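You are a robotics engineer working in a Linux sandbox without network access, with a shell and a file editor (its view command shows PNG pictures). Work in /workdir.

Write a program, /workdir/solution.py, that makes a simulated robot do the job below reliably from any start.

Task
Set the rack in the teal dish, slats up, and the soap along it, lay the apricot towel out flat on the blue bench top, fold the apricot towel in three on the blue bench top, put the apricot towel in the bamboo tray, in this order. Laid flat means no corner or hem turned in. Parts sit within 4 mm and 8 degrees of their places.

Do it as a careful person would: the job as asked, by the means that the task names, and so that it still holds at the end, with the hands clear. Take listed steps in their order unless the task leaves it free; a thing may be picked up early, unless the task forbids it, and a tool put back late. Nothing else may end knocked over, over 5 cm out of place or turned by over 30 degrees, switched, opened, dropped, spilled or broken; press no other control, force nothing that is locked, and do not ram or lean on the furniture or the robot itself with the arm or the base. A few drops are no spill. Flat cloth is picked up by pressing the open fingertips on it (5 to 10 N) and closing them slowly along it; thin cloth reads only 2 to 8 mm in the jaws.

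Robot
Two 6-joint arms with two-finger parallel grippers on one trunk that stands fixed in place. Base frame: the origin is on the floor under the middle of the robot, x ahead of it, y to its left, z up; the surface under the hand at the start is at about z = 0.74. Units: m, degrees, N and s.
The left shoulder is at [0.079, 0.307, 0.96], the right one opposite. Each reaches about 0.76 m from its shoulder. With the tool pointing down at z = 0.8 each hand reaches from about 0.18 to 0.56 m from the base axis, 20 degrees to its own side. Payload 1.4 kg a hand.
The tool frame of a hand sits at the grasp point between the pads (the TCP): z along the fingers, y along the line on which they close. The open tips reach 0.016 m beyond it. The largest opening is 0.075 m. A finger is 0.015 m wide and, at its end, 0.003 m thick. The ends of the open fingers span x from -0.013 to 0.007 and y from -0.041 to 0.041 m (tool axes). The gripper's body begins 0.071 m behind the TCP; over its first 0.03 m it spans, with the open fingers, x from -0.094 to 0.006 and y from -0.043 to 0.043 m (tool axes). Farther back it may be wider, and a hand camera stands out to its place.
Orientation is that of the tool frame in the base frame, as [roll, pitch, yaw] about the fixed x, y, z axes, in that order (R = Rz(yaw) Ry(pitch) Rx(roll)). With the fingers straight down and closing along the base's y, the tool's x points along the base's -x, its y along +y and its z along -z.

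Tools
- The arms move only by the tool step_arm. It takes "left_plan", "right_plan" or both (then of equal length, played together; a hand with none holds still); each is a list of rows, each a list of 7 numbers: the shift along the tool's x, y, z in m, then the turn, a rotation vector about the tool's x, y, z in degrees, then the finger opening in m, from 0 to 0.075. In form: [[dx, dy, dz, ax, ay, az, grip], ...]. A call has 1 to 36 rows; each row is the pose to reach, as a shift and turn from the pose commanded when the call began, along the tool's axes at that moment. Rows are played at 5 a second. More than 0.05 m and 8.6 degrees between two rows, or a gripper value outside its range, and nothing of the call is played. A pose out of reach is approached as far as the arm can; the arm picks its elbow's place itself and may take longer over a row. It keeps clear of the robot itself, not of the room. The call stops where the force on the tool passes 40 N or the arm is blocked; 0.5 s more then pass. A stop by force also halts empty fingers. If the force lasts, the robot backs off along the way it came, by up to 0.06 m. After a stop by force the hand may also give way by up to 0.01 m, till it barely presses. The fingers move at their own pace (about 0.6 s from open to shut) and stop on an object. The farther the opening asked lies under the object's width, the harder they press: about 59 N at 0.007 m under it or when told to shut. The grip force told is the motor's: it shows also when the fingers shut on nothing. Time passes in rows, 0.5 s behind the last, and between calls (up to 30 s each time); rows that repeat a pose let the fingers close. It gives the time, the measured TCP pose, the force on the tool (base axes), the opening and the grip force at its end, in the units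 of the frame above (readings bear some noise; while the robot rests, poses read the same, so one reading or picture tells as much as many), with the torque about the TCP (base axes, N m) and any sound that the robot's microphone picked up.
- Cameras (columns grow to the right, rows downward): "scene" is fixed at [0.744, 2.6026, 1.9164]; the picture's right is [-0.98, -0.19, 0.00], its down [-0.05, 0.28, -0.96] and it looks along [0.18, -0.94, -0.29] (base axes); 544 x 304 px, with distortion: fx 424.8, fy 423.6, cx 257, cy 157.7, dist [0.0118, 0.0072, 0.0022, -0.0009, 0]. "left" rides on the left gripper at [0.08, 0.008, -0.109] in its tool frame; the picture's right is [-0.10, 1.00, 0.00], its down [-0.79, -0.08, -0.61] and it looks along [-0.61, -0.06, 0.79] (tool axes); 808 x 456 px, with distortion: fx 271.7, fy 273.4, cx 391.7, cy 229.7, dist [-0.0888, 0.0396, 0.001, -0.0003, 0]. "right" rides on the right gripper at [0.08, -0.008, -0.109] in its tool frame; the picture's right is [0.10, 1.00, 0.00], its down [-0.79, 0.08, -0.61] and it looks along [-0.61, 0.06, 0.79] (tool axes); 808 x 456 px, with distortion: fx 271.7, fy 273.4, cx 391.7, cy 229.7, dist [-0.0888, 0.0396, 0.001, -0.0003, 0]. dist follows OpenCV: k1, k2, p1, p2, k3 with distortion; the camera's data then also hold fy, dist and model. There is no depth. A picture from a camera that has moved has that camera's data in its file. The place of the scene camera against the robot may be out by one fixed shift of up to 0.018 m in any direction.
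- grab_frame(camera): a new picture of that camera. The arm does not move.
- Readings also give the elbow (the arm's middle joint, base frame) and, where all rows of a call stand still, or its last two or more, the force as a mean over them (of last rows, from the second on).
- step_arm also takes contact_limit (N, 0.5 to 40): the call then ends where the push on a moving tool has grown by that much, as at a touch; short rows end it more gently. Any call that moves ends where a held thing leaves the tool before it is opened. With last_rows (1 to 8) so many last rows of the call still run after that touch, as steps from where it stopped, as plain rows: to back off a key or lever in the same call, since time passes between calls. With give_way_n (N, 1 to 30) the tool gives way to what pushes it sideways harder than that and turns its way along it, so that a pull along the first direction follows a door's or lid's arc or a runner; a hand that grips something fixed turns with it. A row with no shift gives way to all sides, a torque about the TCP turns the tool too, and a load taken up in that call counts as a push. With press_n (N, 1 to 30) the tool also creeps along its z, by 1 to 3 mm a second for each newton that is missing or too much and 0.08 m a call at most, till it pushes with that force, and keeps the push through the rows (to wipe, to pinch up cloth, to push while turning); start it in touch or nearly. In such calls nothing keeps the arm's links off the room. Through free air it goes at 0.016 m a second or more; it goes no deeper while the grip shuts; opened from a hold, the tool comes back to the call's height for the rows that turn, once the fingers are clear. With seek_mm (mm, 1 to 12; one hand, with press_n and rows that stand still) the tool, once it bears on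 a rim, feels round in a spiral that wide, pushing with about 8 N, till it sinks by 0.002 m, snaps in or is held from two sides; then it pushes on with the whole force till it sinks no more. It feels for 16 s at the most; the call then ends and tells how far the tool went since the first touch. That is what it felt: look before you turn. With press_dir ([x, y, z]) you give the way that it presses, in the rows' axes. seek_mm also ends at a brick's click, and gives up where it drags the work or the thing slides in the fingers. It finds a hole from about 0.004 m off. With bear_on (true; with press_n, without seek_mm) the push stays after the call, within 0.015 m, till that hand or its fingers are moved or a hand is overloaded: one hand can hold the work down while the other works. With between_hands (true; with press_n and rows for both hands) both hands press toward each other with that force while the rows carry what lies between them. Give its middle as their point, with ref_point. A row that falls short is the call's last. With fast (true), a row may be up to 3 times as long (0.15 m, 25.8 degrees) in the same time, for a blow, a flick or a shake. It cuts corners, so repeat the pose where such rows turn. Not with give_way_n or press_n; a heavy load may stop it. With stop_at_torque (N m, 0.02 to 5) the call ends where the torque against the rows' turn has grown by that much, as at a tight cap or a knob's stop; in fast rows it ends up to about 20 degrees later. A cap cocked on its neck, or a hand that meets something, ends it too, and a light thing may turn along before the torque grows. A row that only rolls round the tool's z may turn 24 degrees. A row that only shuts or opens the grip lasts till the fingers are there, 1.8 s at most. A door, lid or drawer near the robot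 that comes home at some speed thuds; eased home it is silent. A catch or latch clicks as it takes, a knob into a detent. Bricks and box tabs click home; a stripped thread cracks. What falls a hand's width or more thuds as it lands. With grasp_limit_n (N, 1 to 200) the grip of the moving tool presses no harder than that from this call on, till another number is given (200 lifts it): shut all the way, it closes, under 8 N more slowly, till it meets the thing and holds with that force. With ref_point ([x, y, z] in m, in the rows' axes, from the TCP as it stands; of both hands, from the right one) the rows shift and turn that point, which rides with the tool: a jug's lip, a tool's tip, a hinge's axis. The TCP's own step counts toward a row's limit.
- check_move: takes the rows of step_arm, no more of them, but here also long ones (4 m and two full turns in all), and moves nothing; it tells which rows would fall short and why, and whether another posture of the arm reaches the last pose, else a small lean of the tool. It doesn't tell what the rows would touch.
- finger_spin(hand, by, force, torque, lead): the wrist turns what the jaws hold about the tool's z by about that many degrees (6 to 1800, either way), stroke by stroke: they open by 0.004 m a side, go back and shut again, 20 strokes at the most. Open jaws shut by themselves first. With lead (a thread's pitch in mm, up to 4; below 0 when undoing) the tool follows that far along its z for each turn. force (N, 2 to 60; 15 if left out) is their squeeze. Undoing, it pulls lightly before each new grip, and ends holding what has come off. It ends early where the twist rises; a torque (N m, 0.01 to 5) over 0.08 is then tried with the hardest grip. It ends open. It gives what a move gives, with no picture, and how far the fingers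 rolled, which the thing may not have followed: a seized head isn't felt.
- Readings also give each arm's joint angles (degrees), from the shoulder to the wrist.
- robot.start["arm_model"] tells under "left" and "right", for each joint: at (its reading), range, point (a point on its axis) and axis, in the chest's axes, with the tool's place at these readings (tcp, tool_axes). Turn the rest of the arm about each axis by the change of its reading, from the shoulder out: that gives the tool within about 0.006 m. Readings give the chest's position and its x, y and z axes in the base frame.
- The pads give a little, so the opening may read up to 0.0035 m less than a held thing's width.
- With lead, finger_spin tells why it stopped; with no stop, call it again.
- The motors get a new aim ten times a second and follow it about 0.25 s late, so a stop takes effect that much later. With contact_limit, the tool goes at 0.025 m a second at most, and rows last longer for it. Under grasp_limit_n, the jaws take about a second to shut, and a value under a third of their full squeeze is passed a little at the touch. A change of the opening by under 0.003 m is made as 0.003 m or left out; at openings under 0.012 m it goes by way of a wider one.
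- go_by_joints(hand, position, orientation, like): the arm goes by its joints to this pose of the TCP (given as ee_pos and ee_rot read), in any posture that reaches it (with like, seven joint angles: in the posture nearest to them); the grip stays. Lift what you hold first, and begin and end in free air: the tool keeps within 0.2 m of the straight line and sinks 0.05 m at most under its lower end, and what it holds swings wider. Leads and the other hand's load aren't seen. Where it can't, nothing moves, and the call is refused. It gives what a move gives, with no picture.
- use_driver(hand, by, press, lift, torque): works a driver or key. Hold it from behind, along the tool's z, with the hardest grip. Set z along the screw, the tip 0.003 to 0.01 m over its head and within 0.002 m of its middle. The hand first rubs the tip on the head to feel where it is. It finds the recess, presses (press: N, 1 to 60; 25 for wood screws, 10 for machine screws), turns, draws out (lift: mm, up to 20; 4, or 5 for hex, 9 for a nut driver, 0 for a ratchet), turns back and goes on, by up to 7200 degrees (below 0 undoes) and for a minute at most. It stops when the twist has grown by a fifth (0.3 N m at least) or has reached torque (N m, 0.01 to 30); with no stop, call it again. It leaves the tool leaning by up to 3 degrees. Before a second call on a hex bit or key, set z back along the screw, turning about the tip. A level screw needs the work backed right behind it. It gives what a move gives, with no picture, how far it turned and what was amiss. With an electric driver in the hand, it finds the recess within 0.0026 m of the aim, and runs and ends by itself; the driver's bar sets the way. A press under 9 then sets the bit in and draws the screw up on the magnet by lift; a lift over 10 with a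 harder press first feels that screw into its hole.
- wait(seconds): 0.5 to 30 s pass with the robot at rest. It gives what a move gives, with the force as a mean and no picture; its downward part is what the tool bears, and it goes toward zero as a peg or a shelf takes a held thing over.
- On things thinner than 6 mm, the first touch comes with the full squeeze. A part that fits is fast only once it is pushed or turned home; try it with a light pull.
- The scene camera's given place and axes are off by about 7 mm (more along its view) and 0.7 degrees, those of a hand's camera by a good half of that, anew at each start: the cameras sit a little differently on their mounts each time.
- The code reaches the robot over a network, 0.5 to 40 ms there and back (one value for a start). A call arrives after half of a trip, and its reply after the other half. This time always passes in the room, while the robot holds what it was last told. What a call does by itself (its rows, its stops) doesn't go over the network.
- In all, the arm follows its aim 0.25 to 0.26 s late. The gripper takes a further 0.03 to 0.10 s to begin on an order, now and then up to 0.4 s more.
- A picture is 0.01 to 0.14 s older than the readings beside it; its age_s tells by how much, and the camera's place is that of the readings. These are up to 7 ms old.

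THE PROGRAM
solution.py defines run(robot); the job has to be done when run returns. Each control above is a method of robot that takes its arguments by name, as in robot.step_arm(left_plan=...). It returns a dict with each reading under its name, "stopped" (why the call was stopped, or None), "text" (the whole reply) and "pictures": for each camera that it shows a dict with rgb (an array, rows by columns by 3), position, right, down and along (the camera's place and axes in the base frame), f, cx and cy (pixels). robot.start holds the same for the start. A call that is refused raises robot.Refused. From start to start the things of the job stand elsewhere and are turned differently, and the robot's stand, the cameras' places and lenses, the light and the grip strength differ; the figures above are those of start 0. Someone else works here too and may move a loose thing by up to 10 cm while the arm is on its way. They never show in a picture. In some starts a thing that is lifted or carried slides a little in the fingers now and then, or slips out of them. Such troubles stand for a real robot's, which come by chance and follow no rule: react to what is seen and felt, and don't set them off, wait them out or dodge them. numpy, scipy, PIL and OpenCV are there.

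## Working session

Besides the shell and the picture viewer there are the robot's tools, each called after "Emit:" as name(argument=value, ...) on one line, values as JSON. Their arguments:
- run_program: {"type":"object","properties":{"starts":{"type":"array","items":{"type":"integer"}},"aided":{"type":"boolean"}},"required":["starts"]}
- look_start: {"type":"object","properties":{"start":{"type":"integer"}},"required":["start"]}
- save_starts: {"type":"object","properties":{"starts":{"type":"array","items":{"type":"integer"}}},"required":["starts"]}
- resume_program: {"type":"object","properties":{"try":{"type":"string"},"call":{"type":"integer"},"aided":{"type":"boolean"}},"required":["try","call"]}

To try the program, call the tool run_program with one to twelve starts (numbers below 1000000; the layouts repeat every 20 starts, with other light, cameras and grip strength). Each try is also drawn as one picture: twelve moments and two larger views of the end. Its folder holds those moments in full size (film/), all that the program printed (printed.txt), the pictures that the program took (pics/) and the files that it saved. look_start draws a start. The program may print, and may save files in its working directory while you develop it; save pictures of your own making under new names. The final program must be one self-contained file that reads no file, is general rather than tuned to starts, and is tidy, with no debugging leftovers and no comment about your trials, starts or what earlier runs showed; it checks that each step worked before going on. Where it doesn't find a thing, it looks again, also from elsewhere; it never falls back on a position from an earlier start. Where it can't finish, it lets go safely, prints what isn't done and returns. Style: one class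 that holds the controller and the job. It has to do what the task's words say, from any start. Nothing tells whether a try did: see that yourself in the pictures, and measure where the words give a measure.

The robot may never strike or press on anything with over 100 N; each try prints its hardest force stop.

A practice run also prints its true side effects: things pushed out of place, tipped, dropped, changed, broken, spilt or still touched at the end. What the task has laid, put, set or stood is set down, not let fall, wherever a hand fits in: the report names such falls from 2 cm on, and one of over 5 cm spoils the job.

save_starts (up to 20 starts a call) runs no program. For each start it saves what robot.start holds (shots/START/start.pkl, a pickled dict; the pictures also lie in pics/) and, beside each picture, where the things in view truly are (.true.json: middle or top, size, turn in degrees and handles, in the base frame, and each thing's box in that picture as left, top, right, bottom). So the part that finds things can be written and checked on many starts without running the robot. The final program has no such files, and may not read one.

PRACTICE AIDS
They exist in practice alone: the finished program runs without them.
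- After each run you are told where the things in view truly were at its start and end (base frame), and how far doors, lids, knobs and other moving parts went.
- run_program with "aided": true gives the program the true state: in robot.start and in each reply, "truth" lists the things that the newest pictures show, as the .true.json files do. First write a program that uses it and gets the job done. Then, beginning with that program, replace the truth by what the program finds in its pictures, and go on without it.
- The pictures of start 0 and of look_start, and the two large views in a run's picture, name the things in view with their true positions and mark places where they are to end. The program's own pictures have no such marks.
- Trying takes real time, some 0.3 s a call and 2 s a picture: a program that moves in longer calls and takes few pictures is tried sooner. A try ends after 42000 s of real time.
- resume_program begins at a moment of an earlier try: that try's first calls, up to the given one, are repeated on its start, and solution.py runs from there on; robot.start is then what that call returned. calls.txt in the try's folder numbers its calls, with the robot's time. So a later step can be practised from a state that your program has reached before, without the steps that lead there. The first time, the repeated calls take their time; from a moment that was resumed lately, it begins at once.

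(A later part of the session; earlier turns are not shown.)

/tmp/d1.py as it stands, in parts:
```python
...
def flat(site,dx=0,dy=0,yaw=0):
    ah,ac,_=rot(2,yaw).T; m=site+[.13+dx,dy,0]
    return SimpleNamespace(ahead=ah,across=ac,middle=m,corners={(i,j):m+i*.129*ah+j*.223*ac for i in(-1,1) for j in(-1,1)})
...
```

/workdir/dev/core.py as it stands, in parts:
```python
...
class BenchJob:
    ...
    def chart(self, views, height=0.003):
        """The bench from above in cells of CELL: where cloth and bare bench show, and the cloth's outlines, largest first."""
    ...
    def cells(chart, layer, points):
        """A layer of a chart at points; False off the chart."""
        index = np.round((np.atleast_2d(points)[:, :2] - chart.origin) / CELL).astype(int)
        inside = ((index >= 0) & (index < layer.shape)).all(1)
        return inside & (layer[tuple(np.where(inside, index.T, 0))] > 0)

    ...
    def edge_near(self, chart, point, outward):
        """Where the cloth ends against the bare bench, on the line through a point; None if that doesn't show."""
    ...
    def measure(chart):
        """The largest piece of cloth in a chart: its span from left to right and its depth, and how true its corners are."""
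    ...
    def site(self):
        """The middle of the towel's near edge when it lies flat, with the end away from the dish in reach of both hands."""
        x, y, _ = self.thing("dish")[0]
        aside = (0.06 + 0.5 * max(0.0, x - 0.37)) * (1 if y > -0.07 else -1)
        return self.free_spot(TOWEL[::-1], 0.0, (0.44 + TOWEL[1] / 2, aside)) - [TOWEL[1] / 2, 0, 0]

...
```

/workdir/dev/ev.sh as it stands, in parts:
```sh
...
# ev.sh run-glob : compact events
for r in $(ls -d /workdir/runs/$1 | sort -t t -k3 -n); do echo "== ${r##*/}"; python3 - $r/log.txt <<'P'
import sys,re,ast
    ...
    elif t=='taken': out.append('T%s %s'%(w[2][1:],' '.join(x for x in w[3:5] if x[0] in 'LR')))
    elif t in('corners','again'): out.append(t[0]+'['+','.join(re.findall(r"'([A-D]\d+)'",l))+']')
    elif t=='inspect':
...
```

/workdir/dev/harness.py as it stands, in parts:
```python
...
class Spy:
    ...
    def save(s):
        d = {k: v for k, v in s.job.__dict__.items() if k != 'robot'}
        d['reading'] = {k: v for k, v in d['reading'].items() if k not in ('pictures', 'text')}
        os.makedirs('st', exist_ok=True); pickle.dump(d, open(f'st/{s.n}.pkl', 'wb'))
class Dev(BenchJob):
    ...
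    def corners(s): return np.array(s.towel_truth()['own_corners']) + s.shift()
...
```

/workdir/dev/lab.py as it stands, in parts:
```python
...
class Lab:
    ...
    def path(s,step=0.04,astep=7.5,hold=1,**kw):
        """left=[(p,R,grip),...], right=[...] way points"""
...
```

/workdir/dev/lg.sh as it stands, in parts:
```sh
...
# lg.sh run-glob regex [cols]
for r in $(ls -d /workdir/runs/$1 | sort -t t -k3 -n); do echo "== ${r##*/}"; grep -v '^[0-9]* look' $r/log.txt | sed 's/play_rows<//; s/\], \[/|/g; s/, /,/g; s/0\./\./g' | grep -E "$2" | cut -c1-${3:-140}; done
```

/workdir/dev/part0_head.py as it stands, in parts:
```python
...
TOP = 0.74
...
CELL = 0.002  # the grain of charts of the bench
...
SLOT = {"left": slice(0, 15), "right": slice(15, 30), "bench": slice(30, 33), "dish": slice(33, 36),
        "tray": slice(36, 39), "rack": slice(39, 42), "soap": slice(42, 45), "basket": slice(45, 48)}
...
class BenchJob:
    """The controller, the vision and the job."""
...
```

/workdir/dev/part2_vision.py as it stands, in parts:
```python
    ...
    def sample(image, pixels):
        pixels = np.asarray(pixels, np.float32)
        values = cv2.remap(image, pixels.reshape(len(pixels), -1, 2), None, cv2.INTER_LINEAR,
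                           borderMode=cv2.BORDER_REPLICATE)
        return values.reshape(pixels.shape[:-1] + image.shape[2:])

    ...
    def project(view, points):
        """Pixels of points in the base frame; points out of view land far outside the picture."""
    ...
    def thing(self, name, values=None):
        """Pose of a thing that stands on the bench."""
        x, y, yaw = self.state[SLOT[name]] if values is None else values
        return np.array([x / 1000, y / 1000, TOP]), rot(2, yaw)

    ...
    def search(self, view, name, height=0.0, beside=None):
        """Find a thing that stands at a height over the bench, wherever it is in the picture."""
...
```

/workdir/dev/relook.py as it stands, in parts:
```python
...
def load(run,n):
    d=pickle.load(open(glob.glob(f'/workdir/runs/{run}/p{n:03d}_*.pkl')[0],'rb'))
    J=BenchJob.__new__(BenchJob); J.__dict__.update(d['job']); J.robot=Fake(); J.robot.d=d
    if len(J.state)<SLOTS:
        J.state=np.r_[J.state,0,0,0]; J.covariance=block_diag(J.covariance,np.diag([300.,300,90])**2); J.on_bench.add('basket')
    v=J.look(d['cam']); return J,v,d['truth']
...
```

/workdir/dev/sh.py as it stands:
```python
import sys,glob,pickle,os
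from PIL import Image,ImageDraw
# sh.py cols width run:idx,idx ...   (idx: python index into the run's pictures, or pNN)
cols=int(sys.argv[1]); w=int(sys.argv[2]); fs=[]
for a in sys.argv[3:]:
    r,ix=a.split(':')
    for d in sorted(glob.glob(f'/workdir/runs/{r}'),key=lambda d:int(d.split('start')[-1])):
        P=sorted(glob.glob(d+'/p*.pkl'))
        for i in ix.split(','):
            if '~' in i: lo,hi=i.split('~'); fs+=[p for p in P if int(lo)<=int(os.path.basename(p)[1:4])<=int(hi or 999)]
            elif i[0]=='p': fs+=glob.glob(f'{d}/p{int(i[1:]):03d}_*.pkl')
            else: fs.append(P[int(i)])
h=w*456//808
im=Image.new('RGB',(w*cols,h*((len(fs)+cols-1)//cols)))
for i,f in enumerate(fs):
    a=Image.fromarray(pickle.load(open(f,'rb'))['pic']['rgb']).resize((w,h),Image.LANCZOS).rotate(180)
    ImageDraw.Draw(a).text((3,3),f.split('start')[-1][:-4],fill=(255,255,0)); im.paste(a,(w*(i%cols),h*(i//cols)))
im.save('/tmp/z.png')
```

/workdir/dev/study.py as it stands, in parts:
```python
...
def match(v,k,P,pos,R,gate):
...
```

```bash
cd /workdir/dev; cat > /tmp/e4.py <<'E'
import pickle,glob,re,collections,sys
for d in sorted(glob.glob('/workdir/runs/'+sys.argv[1])):
    who={}
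    for l in open(d+'/log.txt'):
        m=re.match(r'(\d+) [\d.]+ (\S+)',l)
        if m: who[int(m.group(1))]=m.group(2).replace('play_rows<','')
    out=[]
    for n in sorted(who):
        try: r=pickle.load(open(f'{d}/st/{n}.pkl','rb'))['reading']
        except Exception: continue
        for h in ('left','right'):
            e=r[h+'_joint angles'][3]
            if e<30 and (not out or out[-1][0]!=h[0] or n-out[-1][4]>4): out.append([h[0],n,round(e),who[n][:34],n])
            elif e<30: out[-1][4]=n; out[-1][2]=min(out[-1][2],round(e))
    print(d[-3:],*['%s%d:%d %s;'%tuple(o[:4]) for o in out])
E
python3 /tmp/e4.py '035*'; grep -c 'out of reach' ../runs/035*/log.txt | tr '\n' ' ' | sed 's/..\/runs\/035_start//g; s/\/log.txt//g'; grep -h 'out of reach' ../runs/035_start2{00,01,02,04,08,09,10,11,13,15,16}/log.txt | sed 's/play_rows<//' | sed -E 's/^[0-9]+ [0-9.]+ (\S+) .* (left|right) hand out of reach.*\(row [0-9]+: ([^(;]*).*short by/\1 \2 \3/' | cut -c1-130 | head -30
```

```text
200 r139:29 rise<sight_corner;
201 r151:28 sweep<hang<find_second_corner;
202
204 l242:24 sweep<turn_line<find_second_corner;
205 r103:26 take_from_basket<spread_out; l178:1 sweep<hang<find_second_corner;
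208
209 r162:25 sweep<hang<find_second_corner;
210 l157:24 rise<sight_corner; l285:29 sweep<hang<find_second_corner;
211 r136:27 sweep<hang<find_second_corner; l146:30 move<sight_corner; r146:27 move<sight_corner;
213
215 l153:17 sweep<hang<find_second_corner;
216 r126:27 take_from_basket<spread_out; l144:24 move<sight_corner;
200:0 201:1 202:2 204:2 205:109 208:0 209:1 210:1 211:2 213:1 215:3 216:1 take_lowest<find_second_corner right joint 4 at its end  0.017 m and 3.0 degrees)
take_lowest<find_second_corner right joint 4 at its end  0.006 m and 4.0 degrees)
take_lowest<find_second_corner right joint 4 at its end  0.004 m and 1.0 degrees)
take_lowest<find_second_corner right joint 4 at its end  0.003 m and 1.0 degrees)
take_lowest<find_second_corner left joint 4 at its end  0.012 m and 6.0 degrees)
take_lowest<find_second_corner right joint 4 at its end  0.005 m and 2.0 degrees)
take_lowest<find_second_corner right joint 4 at its end  0.005 m and 6.0 degrees)
take_lowest<find_second_corner right joint 4 at its end  0.009 m and 3.0 degrees)
take_lowest<find_second_corner left joint 4 at its end  0.003 m and 2.0 degrees)
take_lowest<find_second_corner right joint 4 at its end  0.008 m and 3.0 degrees)
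sweep<sight_corner<take_lowest right the arm would meet the other arm 0.004 m and 0.0 degrees)
move<sight_corner left joint 4 at its end  0.004 m and 3.0 degrees)
sweep<hang<find_second_corner left the arm is stretched 0.013 m and 2.0 degrees)
take_lowest<find_second_corner right joint 4 at its end  0.017 m and 7.0 degrees)
```

```bash
cd /workdir/dev; grep -h '## inspect ' ../runs/035_start{215,204,211,210,216}/log.txt | grep -E 'TRUE 0.9' | cut -c1-260; python3 sh.py 4 400 '035_start215:182~189' '035_start204:243~250' '035_start211:222~229' '035_start210:313~320'
```

```text
  ## inspect 192 mid [ 0.671 -0.093] yaw 1 span 0.445 depth 0.264 ext [0.272 0.453] area 0.1136 diag 0.509 flat True TRUE 0.95 top 23 diag 505 510 [[541, -314, 6], [804, -313, 6], [780, 131, 3], [526, 115, 4]] 
  ## inspect 253 mid [ 0.59  -0.046] yaw 2 span 0.426 depth 0.277 ext [0.291 0.443] area 0.0990 diag 0.499 flat False TRUE 0.98 top 12 diag 509 507 [[457, -276, 5], [718, -271, 3], [692, 176, 3], [436, 151, 12]] 
  ## inspect 233 mid [0.663 0.09 ] yaw 0 span 0.434 depth 0.262 ext [0.268 0.452] area 0.1093 diag 0.487 flat False TRUE 0.92 top 31 diag 492 468 [[757, -136, 3], [532, -126, 3], [532, 302, 9], [750, 289, 3]] 
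  ## inspect 310 mid [0.656 0.083] yaw 2 span 0.446 depth 0.266 ext [0.271 0.465] area 0.1168 diag 0.507 flat True TRUE 0.99 top 9 diag 516 505 [[788, -147, 3], [531, -141, 3], [517, 293, 3], [776, 301, 3]] 
  ## inspect 324 mid [0.613 0.067] yaw 0 span 0.427 depth 0.277 ext [0.288 0.442] area 0.1127 diag 0.499 flat False TRUE 0.98 top 9 diag 506 509 [[471, -153, 3], [731, -163, 3], [726, 285, 3], [468, 273, 3]] 
  ## inspect 298 mid [0.654 0.096] yaw 1 span 0.439 depth 0.266 ext [0.272 0.46 ] area 0.1143 diag 0.499 flat True TRUE 0.97 top 13 diag 518 496 [[779, -137, 3], [521, -117, 3], [518, 311, 9], [772, 311, 6]] 
  ## inspect 334 mid [0.615 0.081] yaw -9 span 0.444 depth 0.268 ext [0.274 0.456] area 0.1163 diag 0.493 flat True TRUE 0.99 top 22 diag 494 510 [[686, -152, 4], [446, -115, 4], [519, 313, 6], [779, 272, 6]] 
```

View /tmp/z.png

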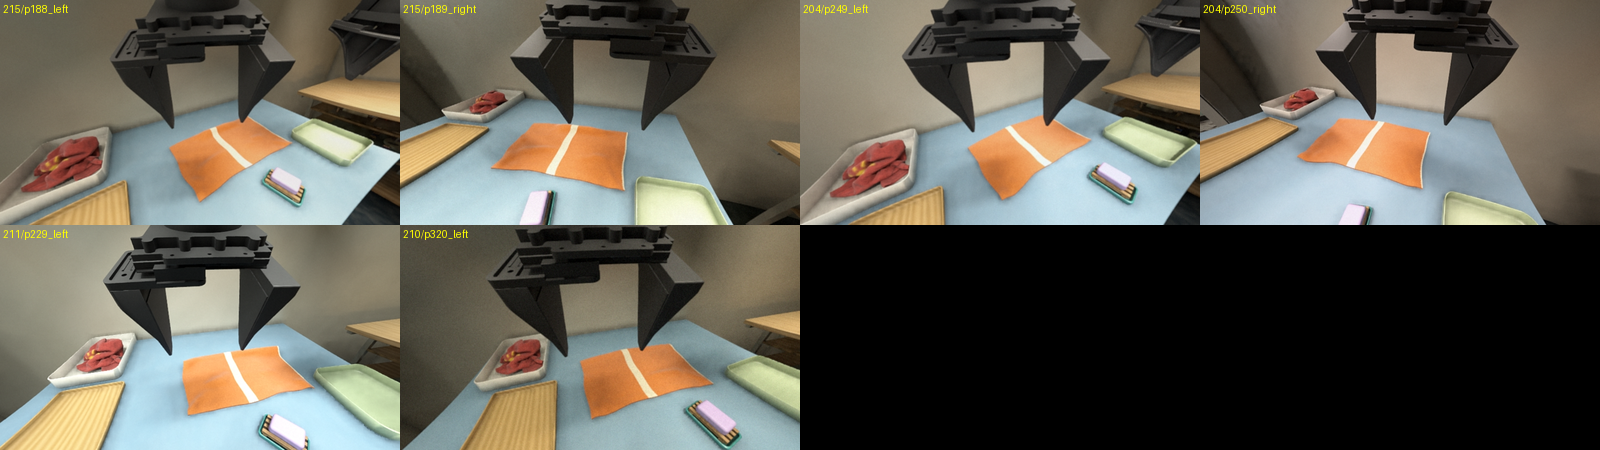

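```bash
cd /workdir/dev; export PYTHONPATH=$PYTHONPATH:.; cat > /tmp/e5.py <<'E'
from relook import *
from PIL import Image,ImageDraw
# e5.py height run:n ...  (n = last picture of an inspect)
rows=[]; H=float(sys.argv[1])
for a in sys.argv[2:]:
    run,n=a.split(':'); n=int(n); run=glob.glob('/workdir/runs/'+run)[0].split('/')[-1]
    vs=[]
    for k in range(n-5,n+1):
        if glob.glob(f'/workdir/runs/{run}/p{k:03d}_*.pkl'): J,v,T=load(run,k); vs.append(v)
    c=J.chart(vs,H); w=J.measure(c); K=np.array(T['apricot towel']['own_corners'])+np.r_[J.thing('dish')[0][:2]-T['teal soap dish']['centre'][:2],0]
    mid=K.mean(0); S=260; g=(np.indices((int(S*.7),S)).reshape(2,-1).T-[S*.35,S/2])*-.002+mid[:2]; P=np.c_[g,np.full(len(g),TOP+H)]
    tiles=[J.sample(v.picture['rgb'],J.project(v,P).reshape(-1,S,2)) for v in vs]
    t=np.zeros((len(g),3),np.uint8); t[J.cells(c,c.cloth,P)]=(240,140,60); t[J.cells(c,c.bare,P)]=(70,110,150); tiles.append(t.reshape(-1,S,3))
    while len(tiles)<5: tiles.append(np.zeros_like(tiles[0]))
    for t in tiles:
        for k in K: cv2.circle(t,(int((mid[1]-k[1])/.002+S/2),int((mid[0]-k[0])/.002+S*.35)),2,(0,255,0),-1)
    im=Image.fromarray(np.hstack(tiles)); ImageDraw.Draw(im).text((2,2),f"{run[-3:]}/{n} {T['apricot towel']['lies_open']} span {w.span:.3f} depth {w.depth:.3f} area {w.area:.4f} diag {w.diagonal:.3f}",fill=(255,255,0)); rows.append(np.array(im))
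a=np.vstack(rows); Image.fromarray(cv2.resize(a,None,fx=1.2,fy=1.2)).save('/tmp/z.png')
E
python3 /tmp/e5.py .003 '035*215:192' '035*204:253' '035*211:233' '035*210:324' '035*213:384'
```

```text
(no output)
```

View /tmp/z.png

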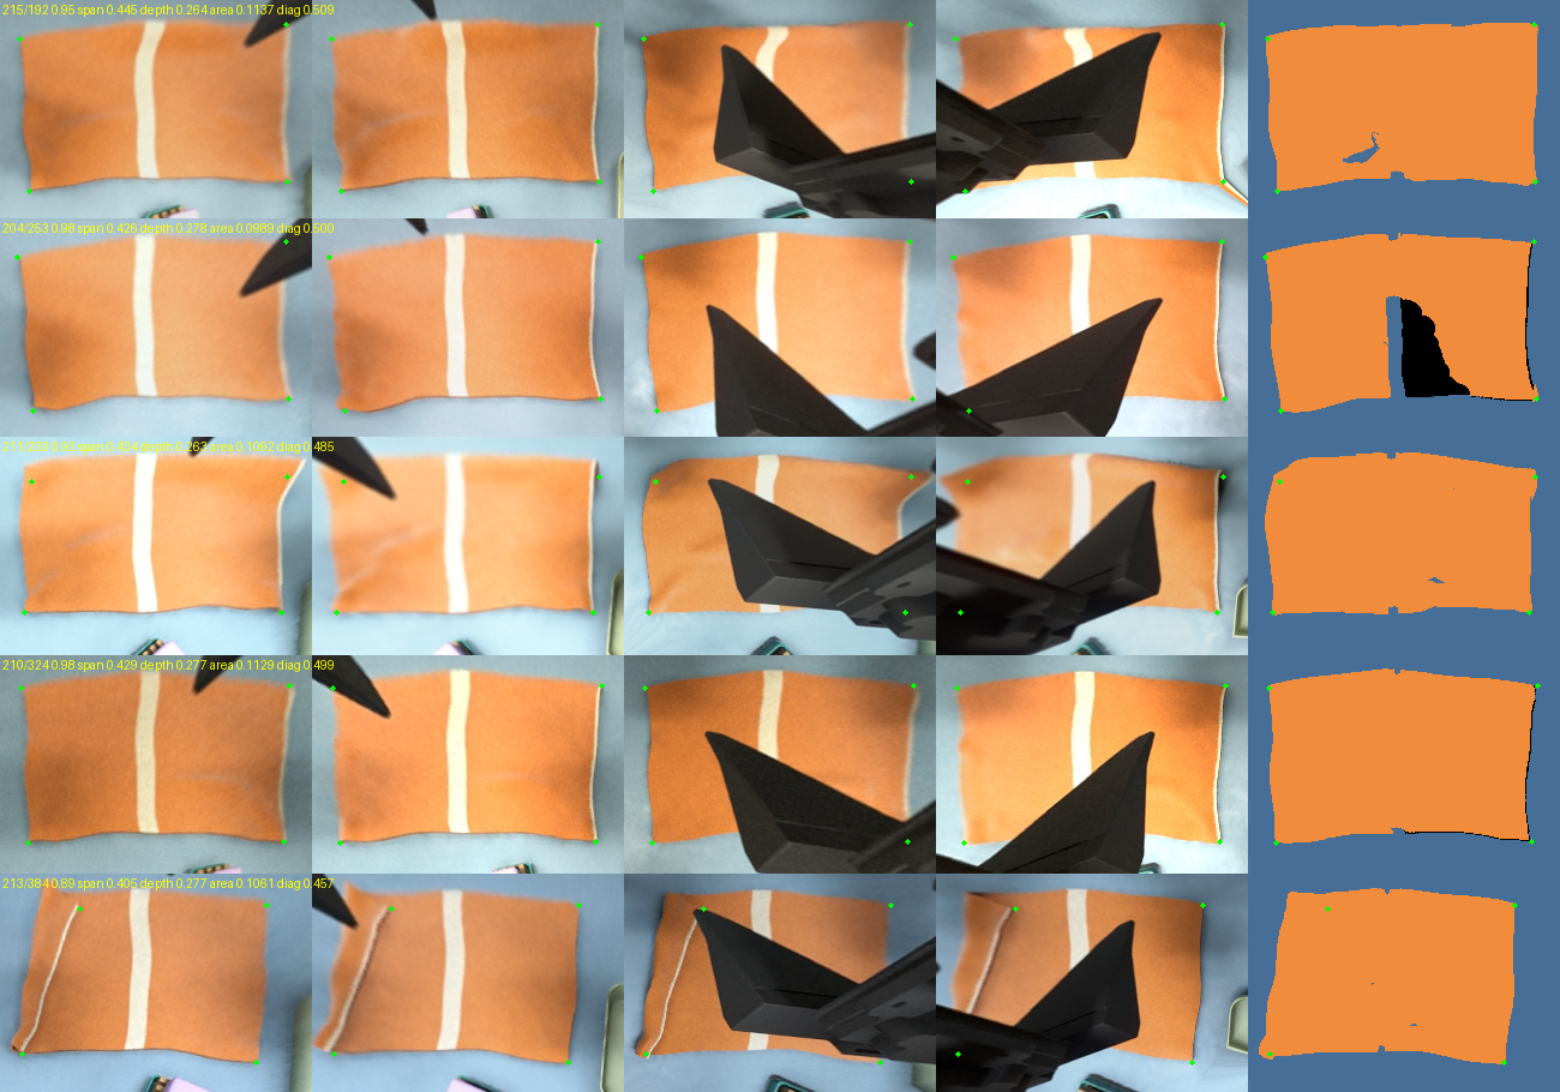

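```bash
cd /workdir/dev; export PYTHONPATH=$PYTHONPATH:.; cat > /tmp/f1.py <<'E'
from relook import *
import re,os
from multiprocessing import Pool
def one(a):
    run,n=a; vs=[]
    for k in range(n-5,n+1):
        if glob.glob(f'/workdir/runs/{run}/p{k:03d}_[lr]*.pkl'): J,v,T=load(run,k); vs.append(v)
    t=T['apricot towel']; K=np.array(t['own_corners'])+np.r_[J.thing('dish')[0][:2]-T['teal soap dish']['centre'][:2],0]
    return dict(run=run,n=n,chart=J.chart(vs),parts=[J.chart([v]) for v in vs],t=t,K=K,state=J.state,cams=[v.place for v in vs])
if __name__=='__main__':
    jobs=[]
    for g in sys.argv[2:]:
      for d in sorted(glob.glob('/workdir/runs/'+g)):
        for l in open(d+'/log.txt'):
            m=re.search(r'## inspect (\d+) .*TRUE (\S+)',l)
            if m and float(m.group(2))>.8: jobs.append((os.path.basename(d),int(m.group(1))))
    pickle.dump(Pool(2).map(one,jobs),open(sys.argv[1],'wb')); print(len(jobs))
E
python3 /tmp/f1.py /tmp/flat.pkl '019*' '02*' '03*' 2>&1 | tail -3
cat > /tmp/f2.py <<'E'
from relook import *
J=BenchJob.__new__(BenchJob)
for d in sorted(pickle.load(open('/tmp/flat.pkl','rb')),key=lambda d:d['t']['lies_open']):
    w=J.measure(d['chart']); c=d['chart']; o=c.outlines[0]; loc=(o-w.middle[:2])@np.array([w.ahead,w.across])[:,:2].T
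    ch=[np.ptp(loc[np.abs(loc[:,1]-s)<.006,0]) for s in (-.19,-.14,-.09,-.04,.04,.09,.14,.19) if (np.abs(loc[:,1]-s)<.006).any()]
    sp=[np.ptp(loc[np.abs(loc[:,0]-s)<.006,1]) for s in (-.1,-.05,0,.05,.1)]
    K=d['K']
    print(d['run'][:3],d['run'][9:],d['n'],len(d['parts']),d['t']['lies_open'],'top',int((d['t']['top_z']-TOP)*1e3),'area %.4f diag %.3f'%(w.area,w.diagonal),'depths',(np.array(ch)*1e3).round().astype(int),'spans',(np.array(sp)*1e3).round().astype(int))
E
python3 /tmp/f2.py
```

```text
35
021 123 119 2 0.86 top 19 area 0.1081 diag 0.488 depths [240 250 250 254 254 250 252 248] spans [432 430 436 440 440]
035 213 384 4 0.89 top 26 area 0.1061 diag 0.457 depths [272 274 268 266 272 266 266 220] spans [402 408 396 392 382]
021 144 123 2 0.9 top 24 area 0.1105 diag 0.498 depths [246 244 246 252 264 258 264 268] spans [434 432 438 436 442]
021 171 131 2 0.9 top 23 area 0.1111 diag 0.503 depths [271 269 269 262 250 242 240 239] spans [436 433 439 439 449]
020 85 128 2 0.91 top 29 area 0.1083 diag 0.470 depths [233 241 247 265 271 270 272 192] spans [357 409 435 439 439]
035 211 233 4 0.92 top 31 area 0.1092 diag 0.485 depths [238 242 248 262 268 260 256 242] spans [428 434 440 442 436]
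021 121 117 2 0.94 top 29 area 0.1138 diag 0.504 depths [259 261 261 263 270 263 265 265] spans [431 433 439 435 443]
021 171 156 2 0.94 top 26 area 0.1187 diag 0.515 depths [272 270 264 268 268 266 266 258] spans [448 444 450 446 450]
035 215 192 4 0.95 top 23 area 0.1137 diag 0.509 depths [268 264 254 258 254 256 262 266] spans [428 438 444 446 450]
029 147 168 4 0.97 top 14 area 0.1210 diag 0.512 depths [382 386 266 270 268 262 262 262] spans [ 30 428 430 430 436]
029 147 186 4 0.97 top 14 area 0.1152 diag 0.505 depths [270 268 268 274 270 260 264 260] spans [428 430 432 436 450]
030 147 168 4 0.97 top 14 area 0.1216 diag 0.513 depths [382 388 266 272 270 264 264 264] spans [426 428 430 432 436]
031 147 168 4 0.97 top 14 area 0.1213 diag 0.514 depths [382 386 266 272 270 264 262 264] spans [428 428 430 432 436]
032 147 168 4 0.97 top 14 area 0.1211 diag 0.513 depths [382 388 266 272 268 262 264 262] spans [ 34 426 430 432 434]
033 147 168 4 0.97 top 14 area 0.1211 diag 0.512 depths [382 384 266 270 268 262 264 264] spans [ 34 426 430 434 436]
034 147 168 4 0.97 top 14 area 0.1207 diag 0.512 depths [382 384 266 270 268 262 264 264] spans [ 24 430 428 432 434]
035 201 226 4 0.97 top 13 area 0.1158 diag 0.505 depths [270 268 264 270 270 262 266 268] spans [426 428 434 442 452]
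035 216 298 4 0.97 top 13 area 0.1143 diag 0.499 depths [268 258 256 264 266 260 262 262] spans [426 434 442 442 454]
020 117 119 2 0.98 top 10 area 0.1155 diag 0.503 depths [264 262 260 268 268 264 270 274] spans [434 436 438 438 448]
021 123 143 2 0.98 top 11 area 0.1160 diag 0.506 depths [266 268 264 270 270 264 270 264] spans [436 430 436 440 448]
035 200 265 4 0.98 top 17 area 0.1155 diag 0.499 depths [266 266 266 272 272 266 268 266] spans [430 428 434 438 448]
035 202 182 4 0.98 top 13 area 0.1156 diag 0.505 depths [268 270 264 272 272 264 266 268] spans [428 430 434 438 450]
035 204 253 4 0.98 top 12 area 0.0989 diag 0.500 depths [265 265 243 135 273 270 276 273] spans [417 421 425 427 438]
035 209 235 4 0.98 top 11 area 0.1150 diag 0.499 depths [270 270 262 272 270 262 268 262] spans [422 426 434 436 450]
035 210 324 4 0.98 top 9 area 0.1129 diag 0.499 depths [260 260 258 264 272 268 272 270] spans [418 422 430 430 440]
035 213 317 4 0.98 top 12 area 0.1145 diag 0.499 depths [266 268 262 266 268 260 264 266] spans [426 432 438 438 448]
021 169 173 2 0.99 top 10 area 0.1171 diag 0.502 depths [266 268 266 272 274 270 274 268] spans [432 434 436 438 448]
035 211 310 4 0.99 top 9 area 0.1168 diag 0.507 depths [268 265 261 264 266 261 265 264] spans [440 446 449 449 457]
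035 216 334 4 0.99 top 22 area 0.1164 diag 0.499 depths [264 267 264 264 267 265 267 269] spans [442 446 450 440 448]
020 111 89 2 1.0 top 10 area 0.1221 diag 0.517 depths [282 279 273 275 276 273 277 283] spans [453 447 444 441 442]
020 117 95 2 1.0 top 7 area 0.1199 diag 0.510 depths [276 276 268 274 274 270 278 276] spans [449 445 445 438 438]
020 93 120 2 1.0 top 15 area 0.1202 diag 0.509 depths [281 276 269 273 273 274 275 278] spans [443 447 445 437 435]
020 96 89 2 1.0 top 9 area 0.1219 diag 0.516 depths [280 282 272 276 274 274 280 280] spans [450 445 445 441 440]
020 96 144 2 1.0 top 11 area 0.1194 diag 0.513 depths [272 268 268 274 274 270 270 270] spans [446 440 440 444 452]
021 147 148 2 1.0 top 10 area 0.1180 diag 0.513 depths [272 272 270 274 272 268 272 266] spans [440 438 440 438 448]
```

```bash
cd /workdir/dev; export PYTHONPATH=$PYTHONPATH:.; cat > /tmp/f2.py <<'E'
from relook import *
J=BenchJob.__new__(BenchJob)
for d in sorted(pickle.load(open('/tmp/flat.pkl','rb')),key=lambda d:d['t']['lies_open']):
    if len(d['parts'])<4 or d['run'][:3] in ('030','031','032','033','034'): continue
    w=J.measure(d['chart']); out=[]
    for p in d['parts']:
        row=[]
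        for s in (-.19,-.12,-.04,.04,.12,.19):
            e=J.edge_near(p,w.middle+w.across*s+w.ahead*.13,w.ahead); row.append(np.nan if e is None else (e-w.middle)@w.ahead*1e3)
        out.append(row)
    o=np.array(out); np.set_printoptions(precision=0)
    print(d['run'][9:],d['n'],d['t']['lies_open'],'top',int((d['t']['top_z']-TOP)*1e3),'L',o[0]-o[2],'R',o[1]-o[3])
print([ (c-np.r_[w.middle])*1e3 for c in d['cams']])
E
python3 /tmp/f2.py
```

```text
213 384 0.89 top 26 L [ 6.  6.  6.  6.  8. 21.] R [ 0.  0.  0.  0.  2. 11.]
211 233 0.92 top 31 L [24. 16.  6.  4.  6.  9.] R [18. 14.  4.  2.  2. nan]
215 192 0.95 top 23 L [ 0.  0. 10. 12.  0.  0.] R [ 2.  6. 16. 12.  2. -1.]
147 168 0.97 top 14 L [ 4.  2. nan nan  4.  3.] R [ 2.  0. nan nan  1.  2.]
147 186 0.97 top 14 L [8. 4. 6. 4. 4. 4.] R [ 0.  0.  0. -2. nan -5.]
201 226 0.97 top 13 L [2. 1. 2. 2. 4. 4.] R [2. 2. 2. 2. 2. 4.]
216 298 0.97 top 13 L [0. 2. 2. 2. 4. 4.] R [4. 4. 4. 2. 2. 3.]
200 265 0.98 top 17 L [6. 4. 4. 4. 6. 4.] R [ 6.  2.  2.  2. -2.  4.]
202 182 0.98 top 13 L [8. 4. 4. 4. 4. 4.] R [3. 2. 2. 2. 4. 1.]
204 253 0.98 top 12 L [ -4.  -8. -10.  -2.  -4.  -4.] R [ 1. -2.  0.  2.  2.  4.]
209 235 0.98 top 11 L [nan  6.  6.  6.  6.  6.] R [4. 2. 4. 2. 0. 2.]
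210 324 0.98 top 9 L [-2. -4. -2.  2.  2.  2.] R [2. 0. 0. 4. 4. 8.]
213 317 0.98 top 12 L [4. 4. 6. 4. 6. 4.] R [ 0.  0.  0. -2.  2.  6.]
211 310 0.99 top 9 L [3. 4. 6. 6. 6. 5.] R [  2.   2.   2.   2.   0. -10.]
216 334 0.99 top 22 L [7. 4. 2. 4. 6. 6.] R [5. 2. 4. 2. 0. 2.]
[array([-303.,  178.,  387.]), array([-306., -300.,  389.])]
```

```bash
cd /workdir/dev; export PYTHONPATH=$PYTHONPATH:.; cat > /tmp/f3.py <<'E'
from relook import *
J=BenchJob.__new__(BenchJob)
g=(np.indices((41,41)).reshape(2,-1).T-20)*CELL; g=g[np.linalg.norm(g,axis=1)<.035]
for d in sorted(pickle.load(open('/tmp/flat.pkl','rb')),key=lambda d:d['t']['lies_open']):
    if d['run'][:3] in ('030','031','032','033','034'): continue
    w=J.measure(d['chart']); c=d['chart']; K=d['K']
    sh=[J.cells(c,c.cloth,p[:2]+g).mean() for p in w.corners.values()]
    nm=['%s%d/z%d'%('ABCD'[i],np.linalg.norm(K[i,:2]-p[:2])*1e3,(K[i,2]-TOP)*1e3) for p in w.corners.values() for i in [np.linalg.norm(K-p,axis=1).argmin()]]
    print(d['run'][9:],d['n'],len(d['parts']),d['t']['lies_open'],'top',int((d['t']['top_z']-TOP)*1e3),(np.array(sh)*100).round().astype(int),*nm)
E
python3 /tmp/f3.py; cat > /tmp/e6.py <<'E'
from relook import *
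np.set_printoptions(precision=2)
for k in (249,250,252,253):
    J,v,T=load('035_start204',k); K=np.array(T['apricot towel']['own_corners']); p=K.mean(0)+[-.07,-.05,0]
    px=J.project(v,p); r=J.sample(v.relative,px)[0]; print(k,px,v.picture['rgb'][int(px[0,1]),int(px[0,0])],r,np.log(r/r[1]),{n:bool(J.sample(m.astype(np.float32),px)[0]) for n,m in v.mask.items()}, J.bench_colour[v.hand])
E
python3 /tmp/e6.py
```

```text
123 119 2 0.86 top 19 [25 27 36 32] A0/z6 D1/z4 B41/z3 C33/z3
213 384 4 0.89 top 26 [28 27 31 31] D2/z3 A19/z13 C2/z3 B68/z8
144 123 2 0.9 top 24 [28 29 34 35] B3/z3 C5/z7 A33/z3 D8/z3
171 131 2 0.9 top 23 [26 26 31 31] A3/z4 D3/z4 B3/z3 C43/z4
85 128 2 0.91 top 29 [29 39 31 33] B27/z3 C48/z5 A4/z7 D4/z3
211 233 4 0.92 top 31 [26 27 31 39] B5/z3 C5/z9 A13/z3 D15/z3
121 117 2 0.94 top 29 [25 27 31 35] B0/z3 C5/z13 A17/z3 D7/z3
171 156 2 0.94 top 26 [25 29 32 33] A0/z3 D3/z4 B7/z3 C29/z3
215 192 4 0.95 top 23 [29 29 29 30] A4/z6 D3/z4 B2/z6 C6/z3
147 168 4 0.97 top 14 [33 28 29 31] A107/z8 D6/z4 B4/z3 C3/z3
147 186 4 0.97 top 14 [31 28 29 31] A3/z8 D3/z4 B2/z3 C3/z3
201 226 4 0.97 top 13 [28 30 30 31] B3/z3 C2/z10 A2/z3 D5/z3
216 298 4 0.97 top 13 [27 30 31 32] B3/z3 C4/z9 A2/z3 D6/z6
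117 119 2 0.98 top 10 [28 31 34 32] B0/z3 C3/z10 A5/z5 D3/z4
123 143 2 0.98 top 11 [27 28 32 34] A0/z7 D2/z8 B4/z3 C2/z3
200 265 4 0.98 top 17 [28 29 33 31] A1/z5 D4/z7 B10/z17 C3/z3
202 182 4 0.98 top 13 [30 29 30 31] A2/z3 D3/z4 B3/z9 C1/z3
204 253 4 0.98 top 12 [21 30 26 30] A0/z5 D2/z12 B6/z3 C8/z3
209 235 4 0.98 top 11 [28 26 30 30] B3/z3 C5/z10 A1/z7 D4/z3
210 324 4 0.98 top 9 [24 31 31 31] A7/z3 D2/z3 B8/z3 C4/z3
213 317 4 0.98 top 12 [28 28 27 33] A4/z3 D3/z4 B4/z3 C2/z3
169 173 2 0.99 top 10 [25 28 32 33] A1/z7 D2/z4 B10/z3 C2/z3
211 310 4 0.99 top 9 [29 31 30 30] B3/z3 C2/z3 A2/z3 D6/z3
216 334 4 0.99 top 22 [27 30 29 32] B5/z4 C0/z6 A9/z4 D2/z6
111 89 2 1.0 top 10 [32 29 33 30] D1/z3 A2/z5 C8/z10 B10/z8
117 95 2 1.0 top 7 [29 32 32 31] B1/z3 C2/z6 A2/z5 D6/z4
93 120 2 1.0 top 15 [34 32 29 34] A15/z3 D3/z3 B6/z10 C3/z3
96 89 2 1.0 top 9 [30 31 31 32] B1/z7 C0/z6 A3/z7 D7/z6
96 144 2 1.0 top 11 [27 33 32 33] B1/z3 C2/z10 A2/z5 D4/z3
147 148 2 1.0 top 10 [26 27 32 32] A2/z4 D3/z4 B4/z3 C1/z3
249 [[301.06 157.82]] [239 182 124] [1.45 0.96 0.63] [ 0.41  0.   -0.43] {'bench': False, 'dish': False, 'soap': False, 'basket': False, 'wood': True, 'towel': False, 'wood or towel': False, 'rack': True, 'tray': True} [[-0.15  0.06]
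 [ 0.01 -0.01]]
250 [[451.05 134.39]] [250 177 117] [1.5  0.96 0.6 ] [ 0.44  0.   -0.47] {'bench': False, 'dish': False, 'soap': False, 'basket': False, 'wood': True, 'towel': False, 'wood or towel': False, 'rack': True, 'tray': True} [[-0.11  0.06]
 [ 0.    0.  ]]
252 [[331.72 309.08]] [255 202 138] [1.52 1.04 0.69] [ 0.38  0.   -0.42] {'bench': False, 'dish': False, 'soap': False, 'basket': False, 'wood': True, 'towel': False, 'wood or towel': True, 'rack': True, 'tray': True} [[-0.15  0.05]
 [ 0.03 -0.01]]
253 [[504.28 287.93]] [45 35 33] [0.29 0.21 0.19] [ 0.32  0.   -0.1 ] {'bench': False, 'dish': False, 'soap': False, 'basket': False, 'wood': False, 'towel': False, 'wood or towel': False, 'rack': False, 'tray': False} [[-0.11  0.06]
 [ 0.03 -0.  ]]
```

```bash
cd /workdir/dev; export PYTHONPATH=$PYTHONPATH:.; cat > /tmp/e7.py <<'E'
from relook import *
import os
np.set_printoptions(precision=0)
for d in sorted(glob.glob('/workdir/runs/'+sys.argv[1])):
    last={}; out=[]
    for n in sorted(int(f[:-4]) for f in os.listdir(d+'/st')):
        s=pickle.load(open(f'{d}/st/{n}.pkl','rb'))
        for name in ('tray','dish','basket','bench'):
            if name not in s['found']: continue
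            v=s['state'][SLOT[name]]
            if name in last and n>16 and (np.hypot(*(v-last[name])[:2])>7 or abs(v[2]-last[name][2])>4): out.append(f'{n}:{name}{last[name]}>{v}')
            last[name]=v
    print(d[-3:],*out)
E
python3 /tmp/e7.py '035*'
```

```text
200
201
202
204 253:tray[409. 403.  -5.]>[ 634. -160.   -4.]
205 104:basket[ 586. -251.  -15.]>[ 557. -252.  -14.] 106:basket[ 557. -252.  -14.]>[ 588. -249.  -15.]
208
209
210 324:tray[464. 471.   1.]>[653. -51.  -6.] 326:tray[653. -51.  -6.]>[471. 471.   1.]
211 109:dish[426.  78.  41.]>[443.  79.  41.] 125:dish[442.  79.  41.]>[431.  77.  41.]
213
215
216
```

```bash
cd /workdir/dev; export PYTHONPATH=$PYTHONPATH:.; grep -E '## (fresh|taken)' ../runs/035_start204/log.txt | cut -c1-150 | head -20; cat > /tmp/e8.py <<'E'
from relook import *
from PIL import Image,ImageDraw
ims=[]
for a in sys.argv[1:]:
  run,ns=a.split(':'); run=glob.glob('/workdir/runs/'+run)[0].split('/')[-1]
  lo,hi=ns.split('~')
  for n in range(int(lo),int(hi)+1):
    if not glob.glob(f'/workdir/runs/{run}/p{n:03d}_*.pkl'): continue
    J,v,T=load(run,n); a=v.picture['rgb'].copy(); b=a//2; b[v.mask['wood']]=(0,160,0); b[v.mask['towel']]=(255,0,0)
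    for k in T['apricot towel']['own_corners']:
        p=J.project(v,np.array(k))[0].clip(-99,999); cv2.circle(a,(int(p[0]),int(p[1])),4,(0,255,255),-1)
    im=Image.fromarray(np.hstack([a[::-1,::-1],b[::-1,::-1]])).resize((800,226)); ImageDraw.Draw(im).text((2,2),f'{run[-3:]}/{n}',fill=(255,255,0)); ims.append(np.array(im))
if len(ims)%2: ims.append(ims[0]*0)
Image.fromarray(np.vstack([np.hstack(ims[i:i+2]) for i in range(0,len(ims),2)])).save('/tmp/z.png')
E
python3 /tmp/e8.py '035*204:99~122'
```

```text
  ## fresh [ 0.565 -0.032  0.17 ] C14 -46 0.073
  ## fresh [ 0.564 -0.025  0.174] C11 -3 0.049
  ## taken 94 0.354 LC21 RA95 [[574, -107, 526], [567, -39, 378], [574, -17, 169], [501, -17, 200]] 0.09
  ## fresh [ 0.454 -0.041  0.15 ] B49 94 0.075
  ## fresh [ 0.396 -0.035  0.139] A51 41 0.087
  ## fresh [0.442 0.012 0.149] B13 -23 0.074
  ## taken 126 0.37 LC9 RA9 [[449, -9, 159], [450, -8, 143], [522, 28, 529], [443, 44, 532]] 0.11
  ## fresh [0.531 0.03  0.151] B58 93 0.057
  ## fresh [0.523 0.033 0.149] A58 73 0.053
  ## taken 169 0.359 LD44 RA28 [[531, 83, 169], [556, 91, 155], [608, 48, 478], [538, 23, 568]] 0.1
  ## fresh [0.464 0.001 0.232] C12 5 0.086
  ## fresh [0.471 0.006 0.242] C25 -100 0.09
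  ## fresh [0.475 0.01  0.236] C20 -72 0.082
  ## taken 200 0.381 LC31 RA27 [[544, -18, 611], [564, -19, 615], [470, -47, 246], [387, -37, 257]] 0.13
  ## fresh [0.491 0.055 0.13 ] B6 29 0.037
  ## taken 229 0.482 LD26 RB23 [[522, -25, 222], [503, 41, 130], [558, 68, 414], [503, 45, 627]] 0.13
  ## fresh [0.519 0.01  0.131] C8 -94 0.059
  ## taken 279 0.477 LC28 RA20 [[514, -2, 611], [547, 23, 390], [520, 11, 128], [627, -60, 230]] 0.1
  ## fresh [0.513 0.024 0.123] C12 -45 0.07
  ## taken 300 0.466 LC32 RA19 [[529, 4, 601], [591, -19, 381], [498, 10, 118], [440, -77, 222]] 0.09
```

View /tmp/z.png

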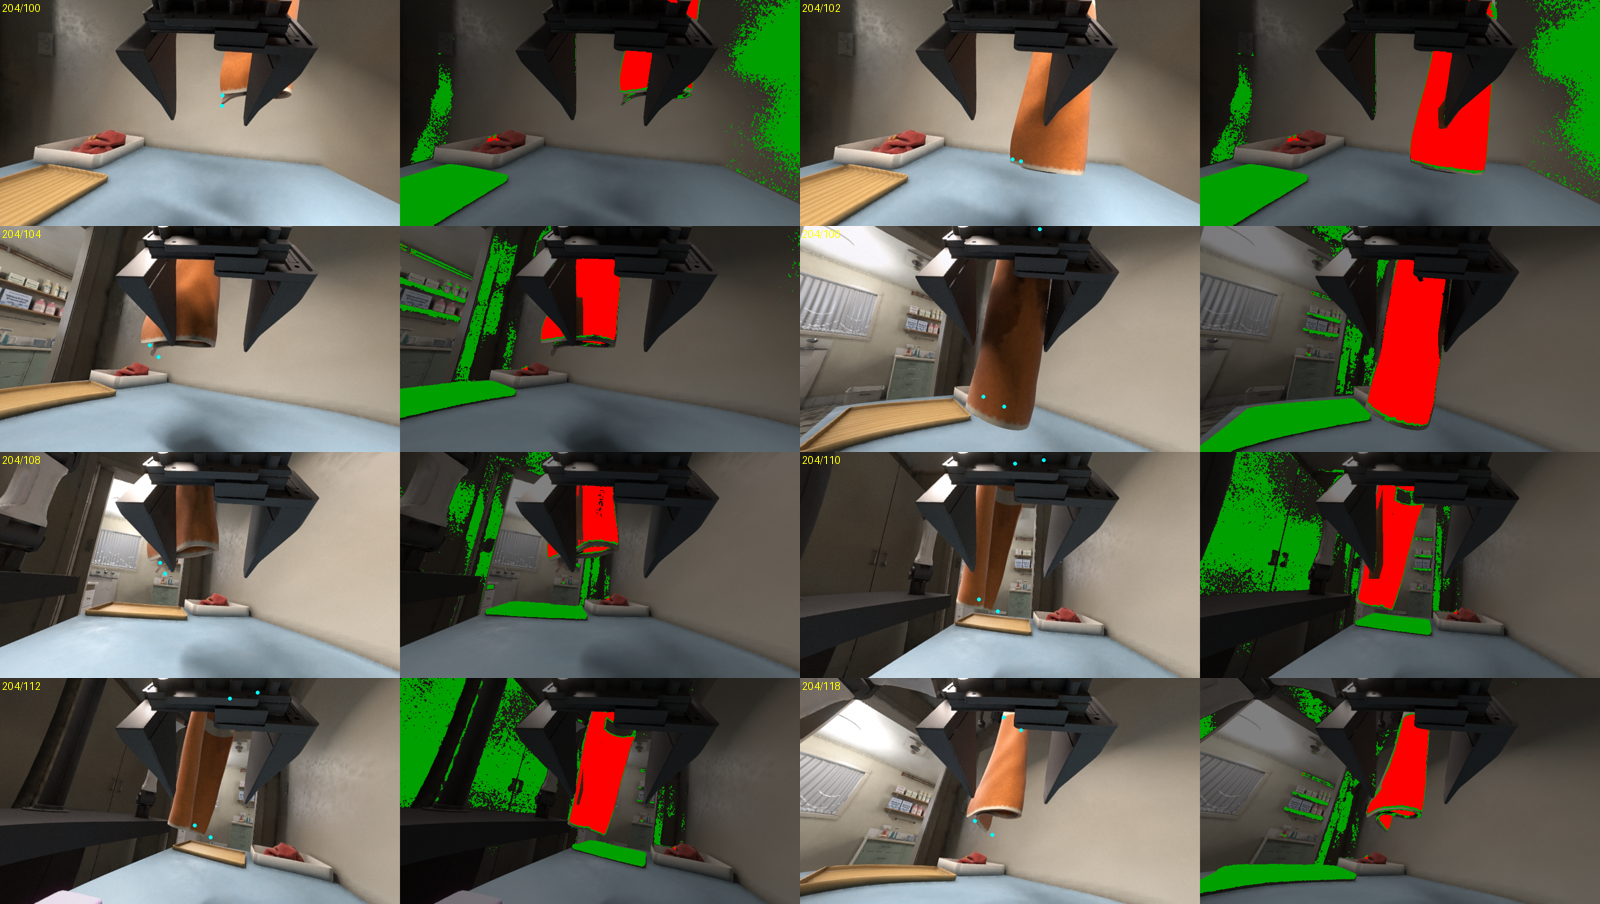

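```bash
cd /workdir/dev; export PYTHONPATH=$PYTHONPATH:.; cat > /tmp/e9.py <<'E'
from relook import *
import re,ast
np.set_printoptions(precision=0)
LONG=dict(A='D',D='A',B='C',C='B')
for d in sorted(glob.glob('/workdir/runs/'+sys.argv[1])):
    L=open(d+'/log.txt').read().split('\n')
    for i,l in enumerate(L):
        m=re.search(r'## taken (\d+) (\S+) L(\w)(\d+) R(\w)(\d+)',l)
        if m: T=m
        m=re.search(r'## flap (\d+) ([LR])(\w)(\d+) (\[\[.*\]\])',l)
        if not m or float(T.group(2))<.42: continue
        J=BenchJob.__new__(BenchJob); J.__dict__.update(pickle.load(open(f'{d}/st/{m.group(1)}.pkl','rb')))
        K=np.array(ast.literal_eval(m.group(5))); s=J.site()*1e3; sg=-1 if m.group(2)=='L' else 1
        want=LONG[m.group(3)]; other=[c for c in 'ABCD' if c not in (m.group(3),want,LONG[want],'ABCD'[('ABCD'.index(m.group(3))+2)%4])]
        f=lambda c:((K['ABCD'.index(c)]-[s[0],s[1],0])*[1,sg,1]).round().astype(int)
        ch=next((re.findall(r"'([A-D]\d+)'",x) for x in L[i:i+5] if '## corners' in x),None)
        print(d[-3:],m.group(1),m.group(2)+m.group(3)+m.group(4),J.hold['left' if sg<0 else 'right'][0],'site',s[:2],'want',want,f(want),'other',other and f(other[0]),'dropped',f('ABCD'[('ABCD'.index(m.group(3))+2)%4]),ch)
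E
python3 /tmp/e9.py '035*'
```

```text
200 204 RB16 h site [460. -29.] want C [283 146   3] other [  17 -127    5] dropped [208 245   3] ['C6', 'D77']
200 245 RA27 f site [460. -29.] want D [115 148   3] other [  53 -148    3] dropped [232 252  10] ['B5', 'D215', 'C22', 'D6']
201 119 LC9 h site [440.  80.] want B [  8 137   3] other [  97 -164    3] dropped [205 260  23] ['B4']
201 148 RB28 f site [440.  80.] want C [236 171  31] other [  90 -107    3] dropped [221 215  33] ['A10']
201 169 RB28 f site [440.  80.] want C [76 99  7] other [  99 -111    3] dropped [197 215   3] ['A10']
201 205 LC25 f site [440.  80.] want B [24 91  3] other [  74 -114   14] dropped [242 243   4] ['B3']
202 127 LC35 h site [440. -60.] want B [103 150   9] other [  51 -147    3] dropped [191 263   3] ['A4', 'A87']
202 162 LD27 f site [440. -60.] want A [50 91  3] other [ 105 -114    8] dropped [210 218   3] ['A3']
202 269 LC31 h site [440. -60.] want B [ 37 108   3] other [ 281 -103    3] dropped [209 259  26] ['B3']
202 298 RB26 f site [440. -60.] want C [ 98 101   9] other [ 106 -103    3] dropped [195 215   3] ['A10', 'D8']
202 320 RB27 f site [440. -60.] want C [62 96  9] other [  83 -112    4] dropped [201 212   3] ['A6', 'D6']
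204 233 LD28 f site [440. -60.] want A [ 69 103   3] other [123 -74   8] dropped [161 216   3] ['A5', 'B5']
204 283 RA24 f site [440. 100.] want D [71 62 16] other [  94 -138    9] dropped [169 204   6] []
204 304 RA22 f site [440. 100.] want D [60 69 15] other [  74 -149    9] dropped [173 212   5] []
205 159 LA85 h site [525. 122.] want D [203 214   3] other [ 167 -154    3] dropped [206 215   8] ['C118']
205 196 LA94 f site [525. 122.] want D [ 63 -77  78] other [  93 -115  423] dropped [  83 -110   67] []
208 180 LD39 h site [480. -82.] want A [ 97 150   3] other [  44 -137   14] dropped [206 244   3] ['A5', 'B4']
208 210 RA25 f site [485. -83.] want D [131 127   3] other [  47 -144    4] dropped [244 244   5] ['B4', 'D6']
208 238 RA26 f site [485. -82.] want D [ 65 119   4] other [  50 -119    4] dropped [209 254  19] ['B5', 'D6']
208 295 RA26 f site [480. -82.] want D [133 121   3] other [  54 -155    4] dropped [245 238  11] ['B5', 'D7']
208 331 RB28 f site [480. -82.] want C [ 76 117   7] other [  90 -101    3] dropped [204 223   3] ['A3', 'D213', 'C7']
209 116 LC21 h site [440. -60.] want B [-10 127   3] other [  98 -126    3] dropped [217 250  12] ['B4']
209 158 RB27 f site [440. -60.] want C [ 89 113   8] other [ 99 -95   3] dropped [193 224   3] ['A11', 'D7']
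209 180 RB26 f site [440. -60.] want C [ 69 119   8] other [  71 -108    3] dropped [184 220   3] ['D97', 'A9']
209 215 LC25 f site [440. -60.] want B [ 76 115   3] other [  51 -155    3] dropped [244 247   3] ['B4']
210 193 LC80 h site [460.  63.] want B [ 86 208   4] other [  96 -158    3] dropped [187 261  12] ['B5', 'A89']
210 228 RB25 f site [460.  62.] want C [ 66 109   8] other [  80 -105    3] dropped [213 228  25] []
210 267 RB25 f site [460.  63.] want C [101 113  16] other [  82 -106    3] dropped [198 216   4] ['D5']
210 303 LD24 f site [460.  62.] want A [ 78 110   3] other [ 93 -87  14] dropped [204 218   3] ['B7', 'A4']
211 123 LC17 h site [530.  96.] want B [ 82 141   3] other [  43 -128    3] dropped [175 276   3] ['B4', 'C192']
211 176 RB24 f site [515.  90.] want C [ 71 112   7] other [ 86 -88   3] dropped [210 223   3] ['A4']
211 212 LC27 f site [515.  89.] want B [ 68 139   3] other [  62 -150    4] dropped [225 261   3] ['B5', 'A7', 'A84']
211 264 LC26 f site [515.  89.] want B [51 71  3] other [  71 -131   11] dropped [209 213   3] ['B4']
211 289 LC28 f site [515.  90.] want B [52 64  3] other [  60 -136   11] dropped [171 167   3] ['A10', 'B4']
213 260 LC22 h site [520.  87.] want B [ 61 159  10] other [  50 -132    3] dropped [143 276   7] []
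213 296 LD24 f site [520.  88.] want A [42 92  3] other [  91 -115    8] dropped [207 212   3] ['A5']
213 364 LA15 f site [520.  87.] want D [47 89  3] other [173 -56   3] dropped [179 224   3] ['D6']
215 136 LC21 h site [530. -97.] want B [ 30 129   3] other [  75 -150    6] dropped [236 254   9] ['A50']
215 172 LD33 f site [530. -97.] want A [ 41 104   4] other [  87 -140    6] dropped [281 220   7] ['A4']
216 178 LC31 h site [510.  96.] want B [ 88 178   3] other [ 108 -166    3] dropped [174 240  31] []
216 214 LD26 f site [510.  96.] want A [68 88  6] other [126 -88   8] dropped [132 188   3] ['A8', 'B6']
216 239 LD26 f site [510.  96.] want A [59 92  6] other [  88 -118    8] dropped [191 211   3] ['A8', 'B9']
216 278 LC28 f site [510.  96.] want B [ 30 116   3] other [  78 -114    3] dropped [206 254  11] ['B3']
216 364 LC26 f site [505. 115.] want B [33 97  3] other [  72 -105    3] dropped [201 247   6] ['B3']
```

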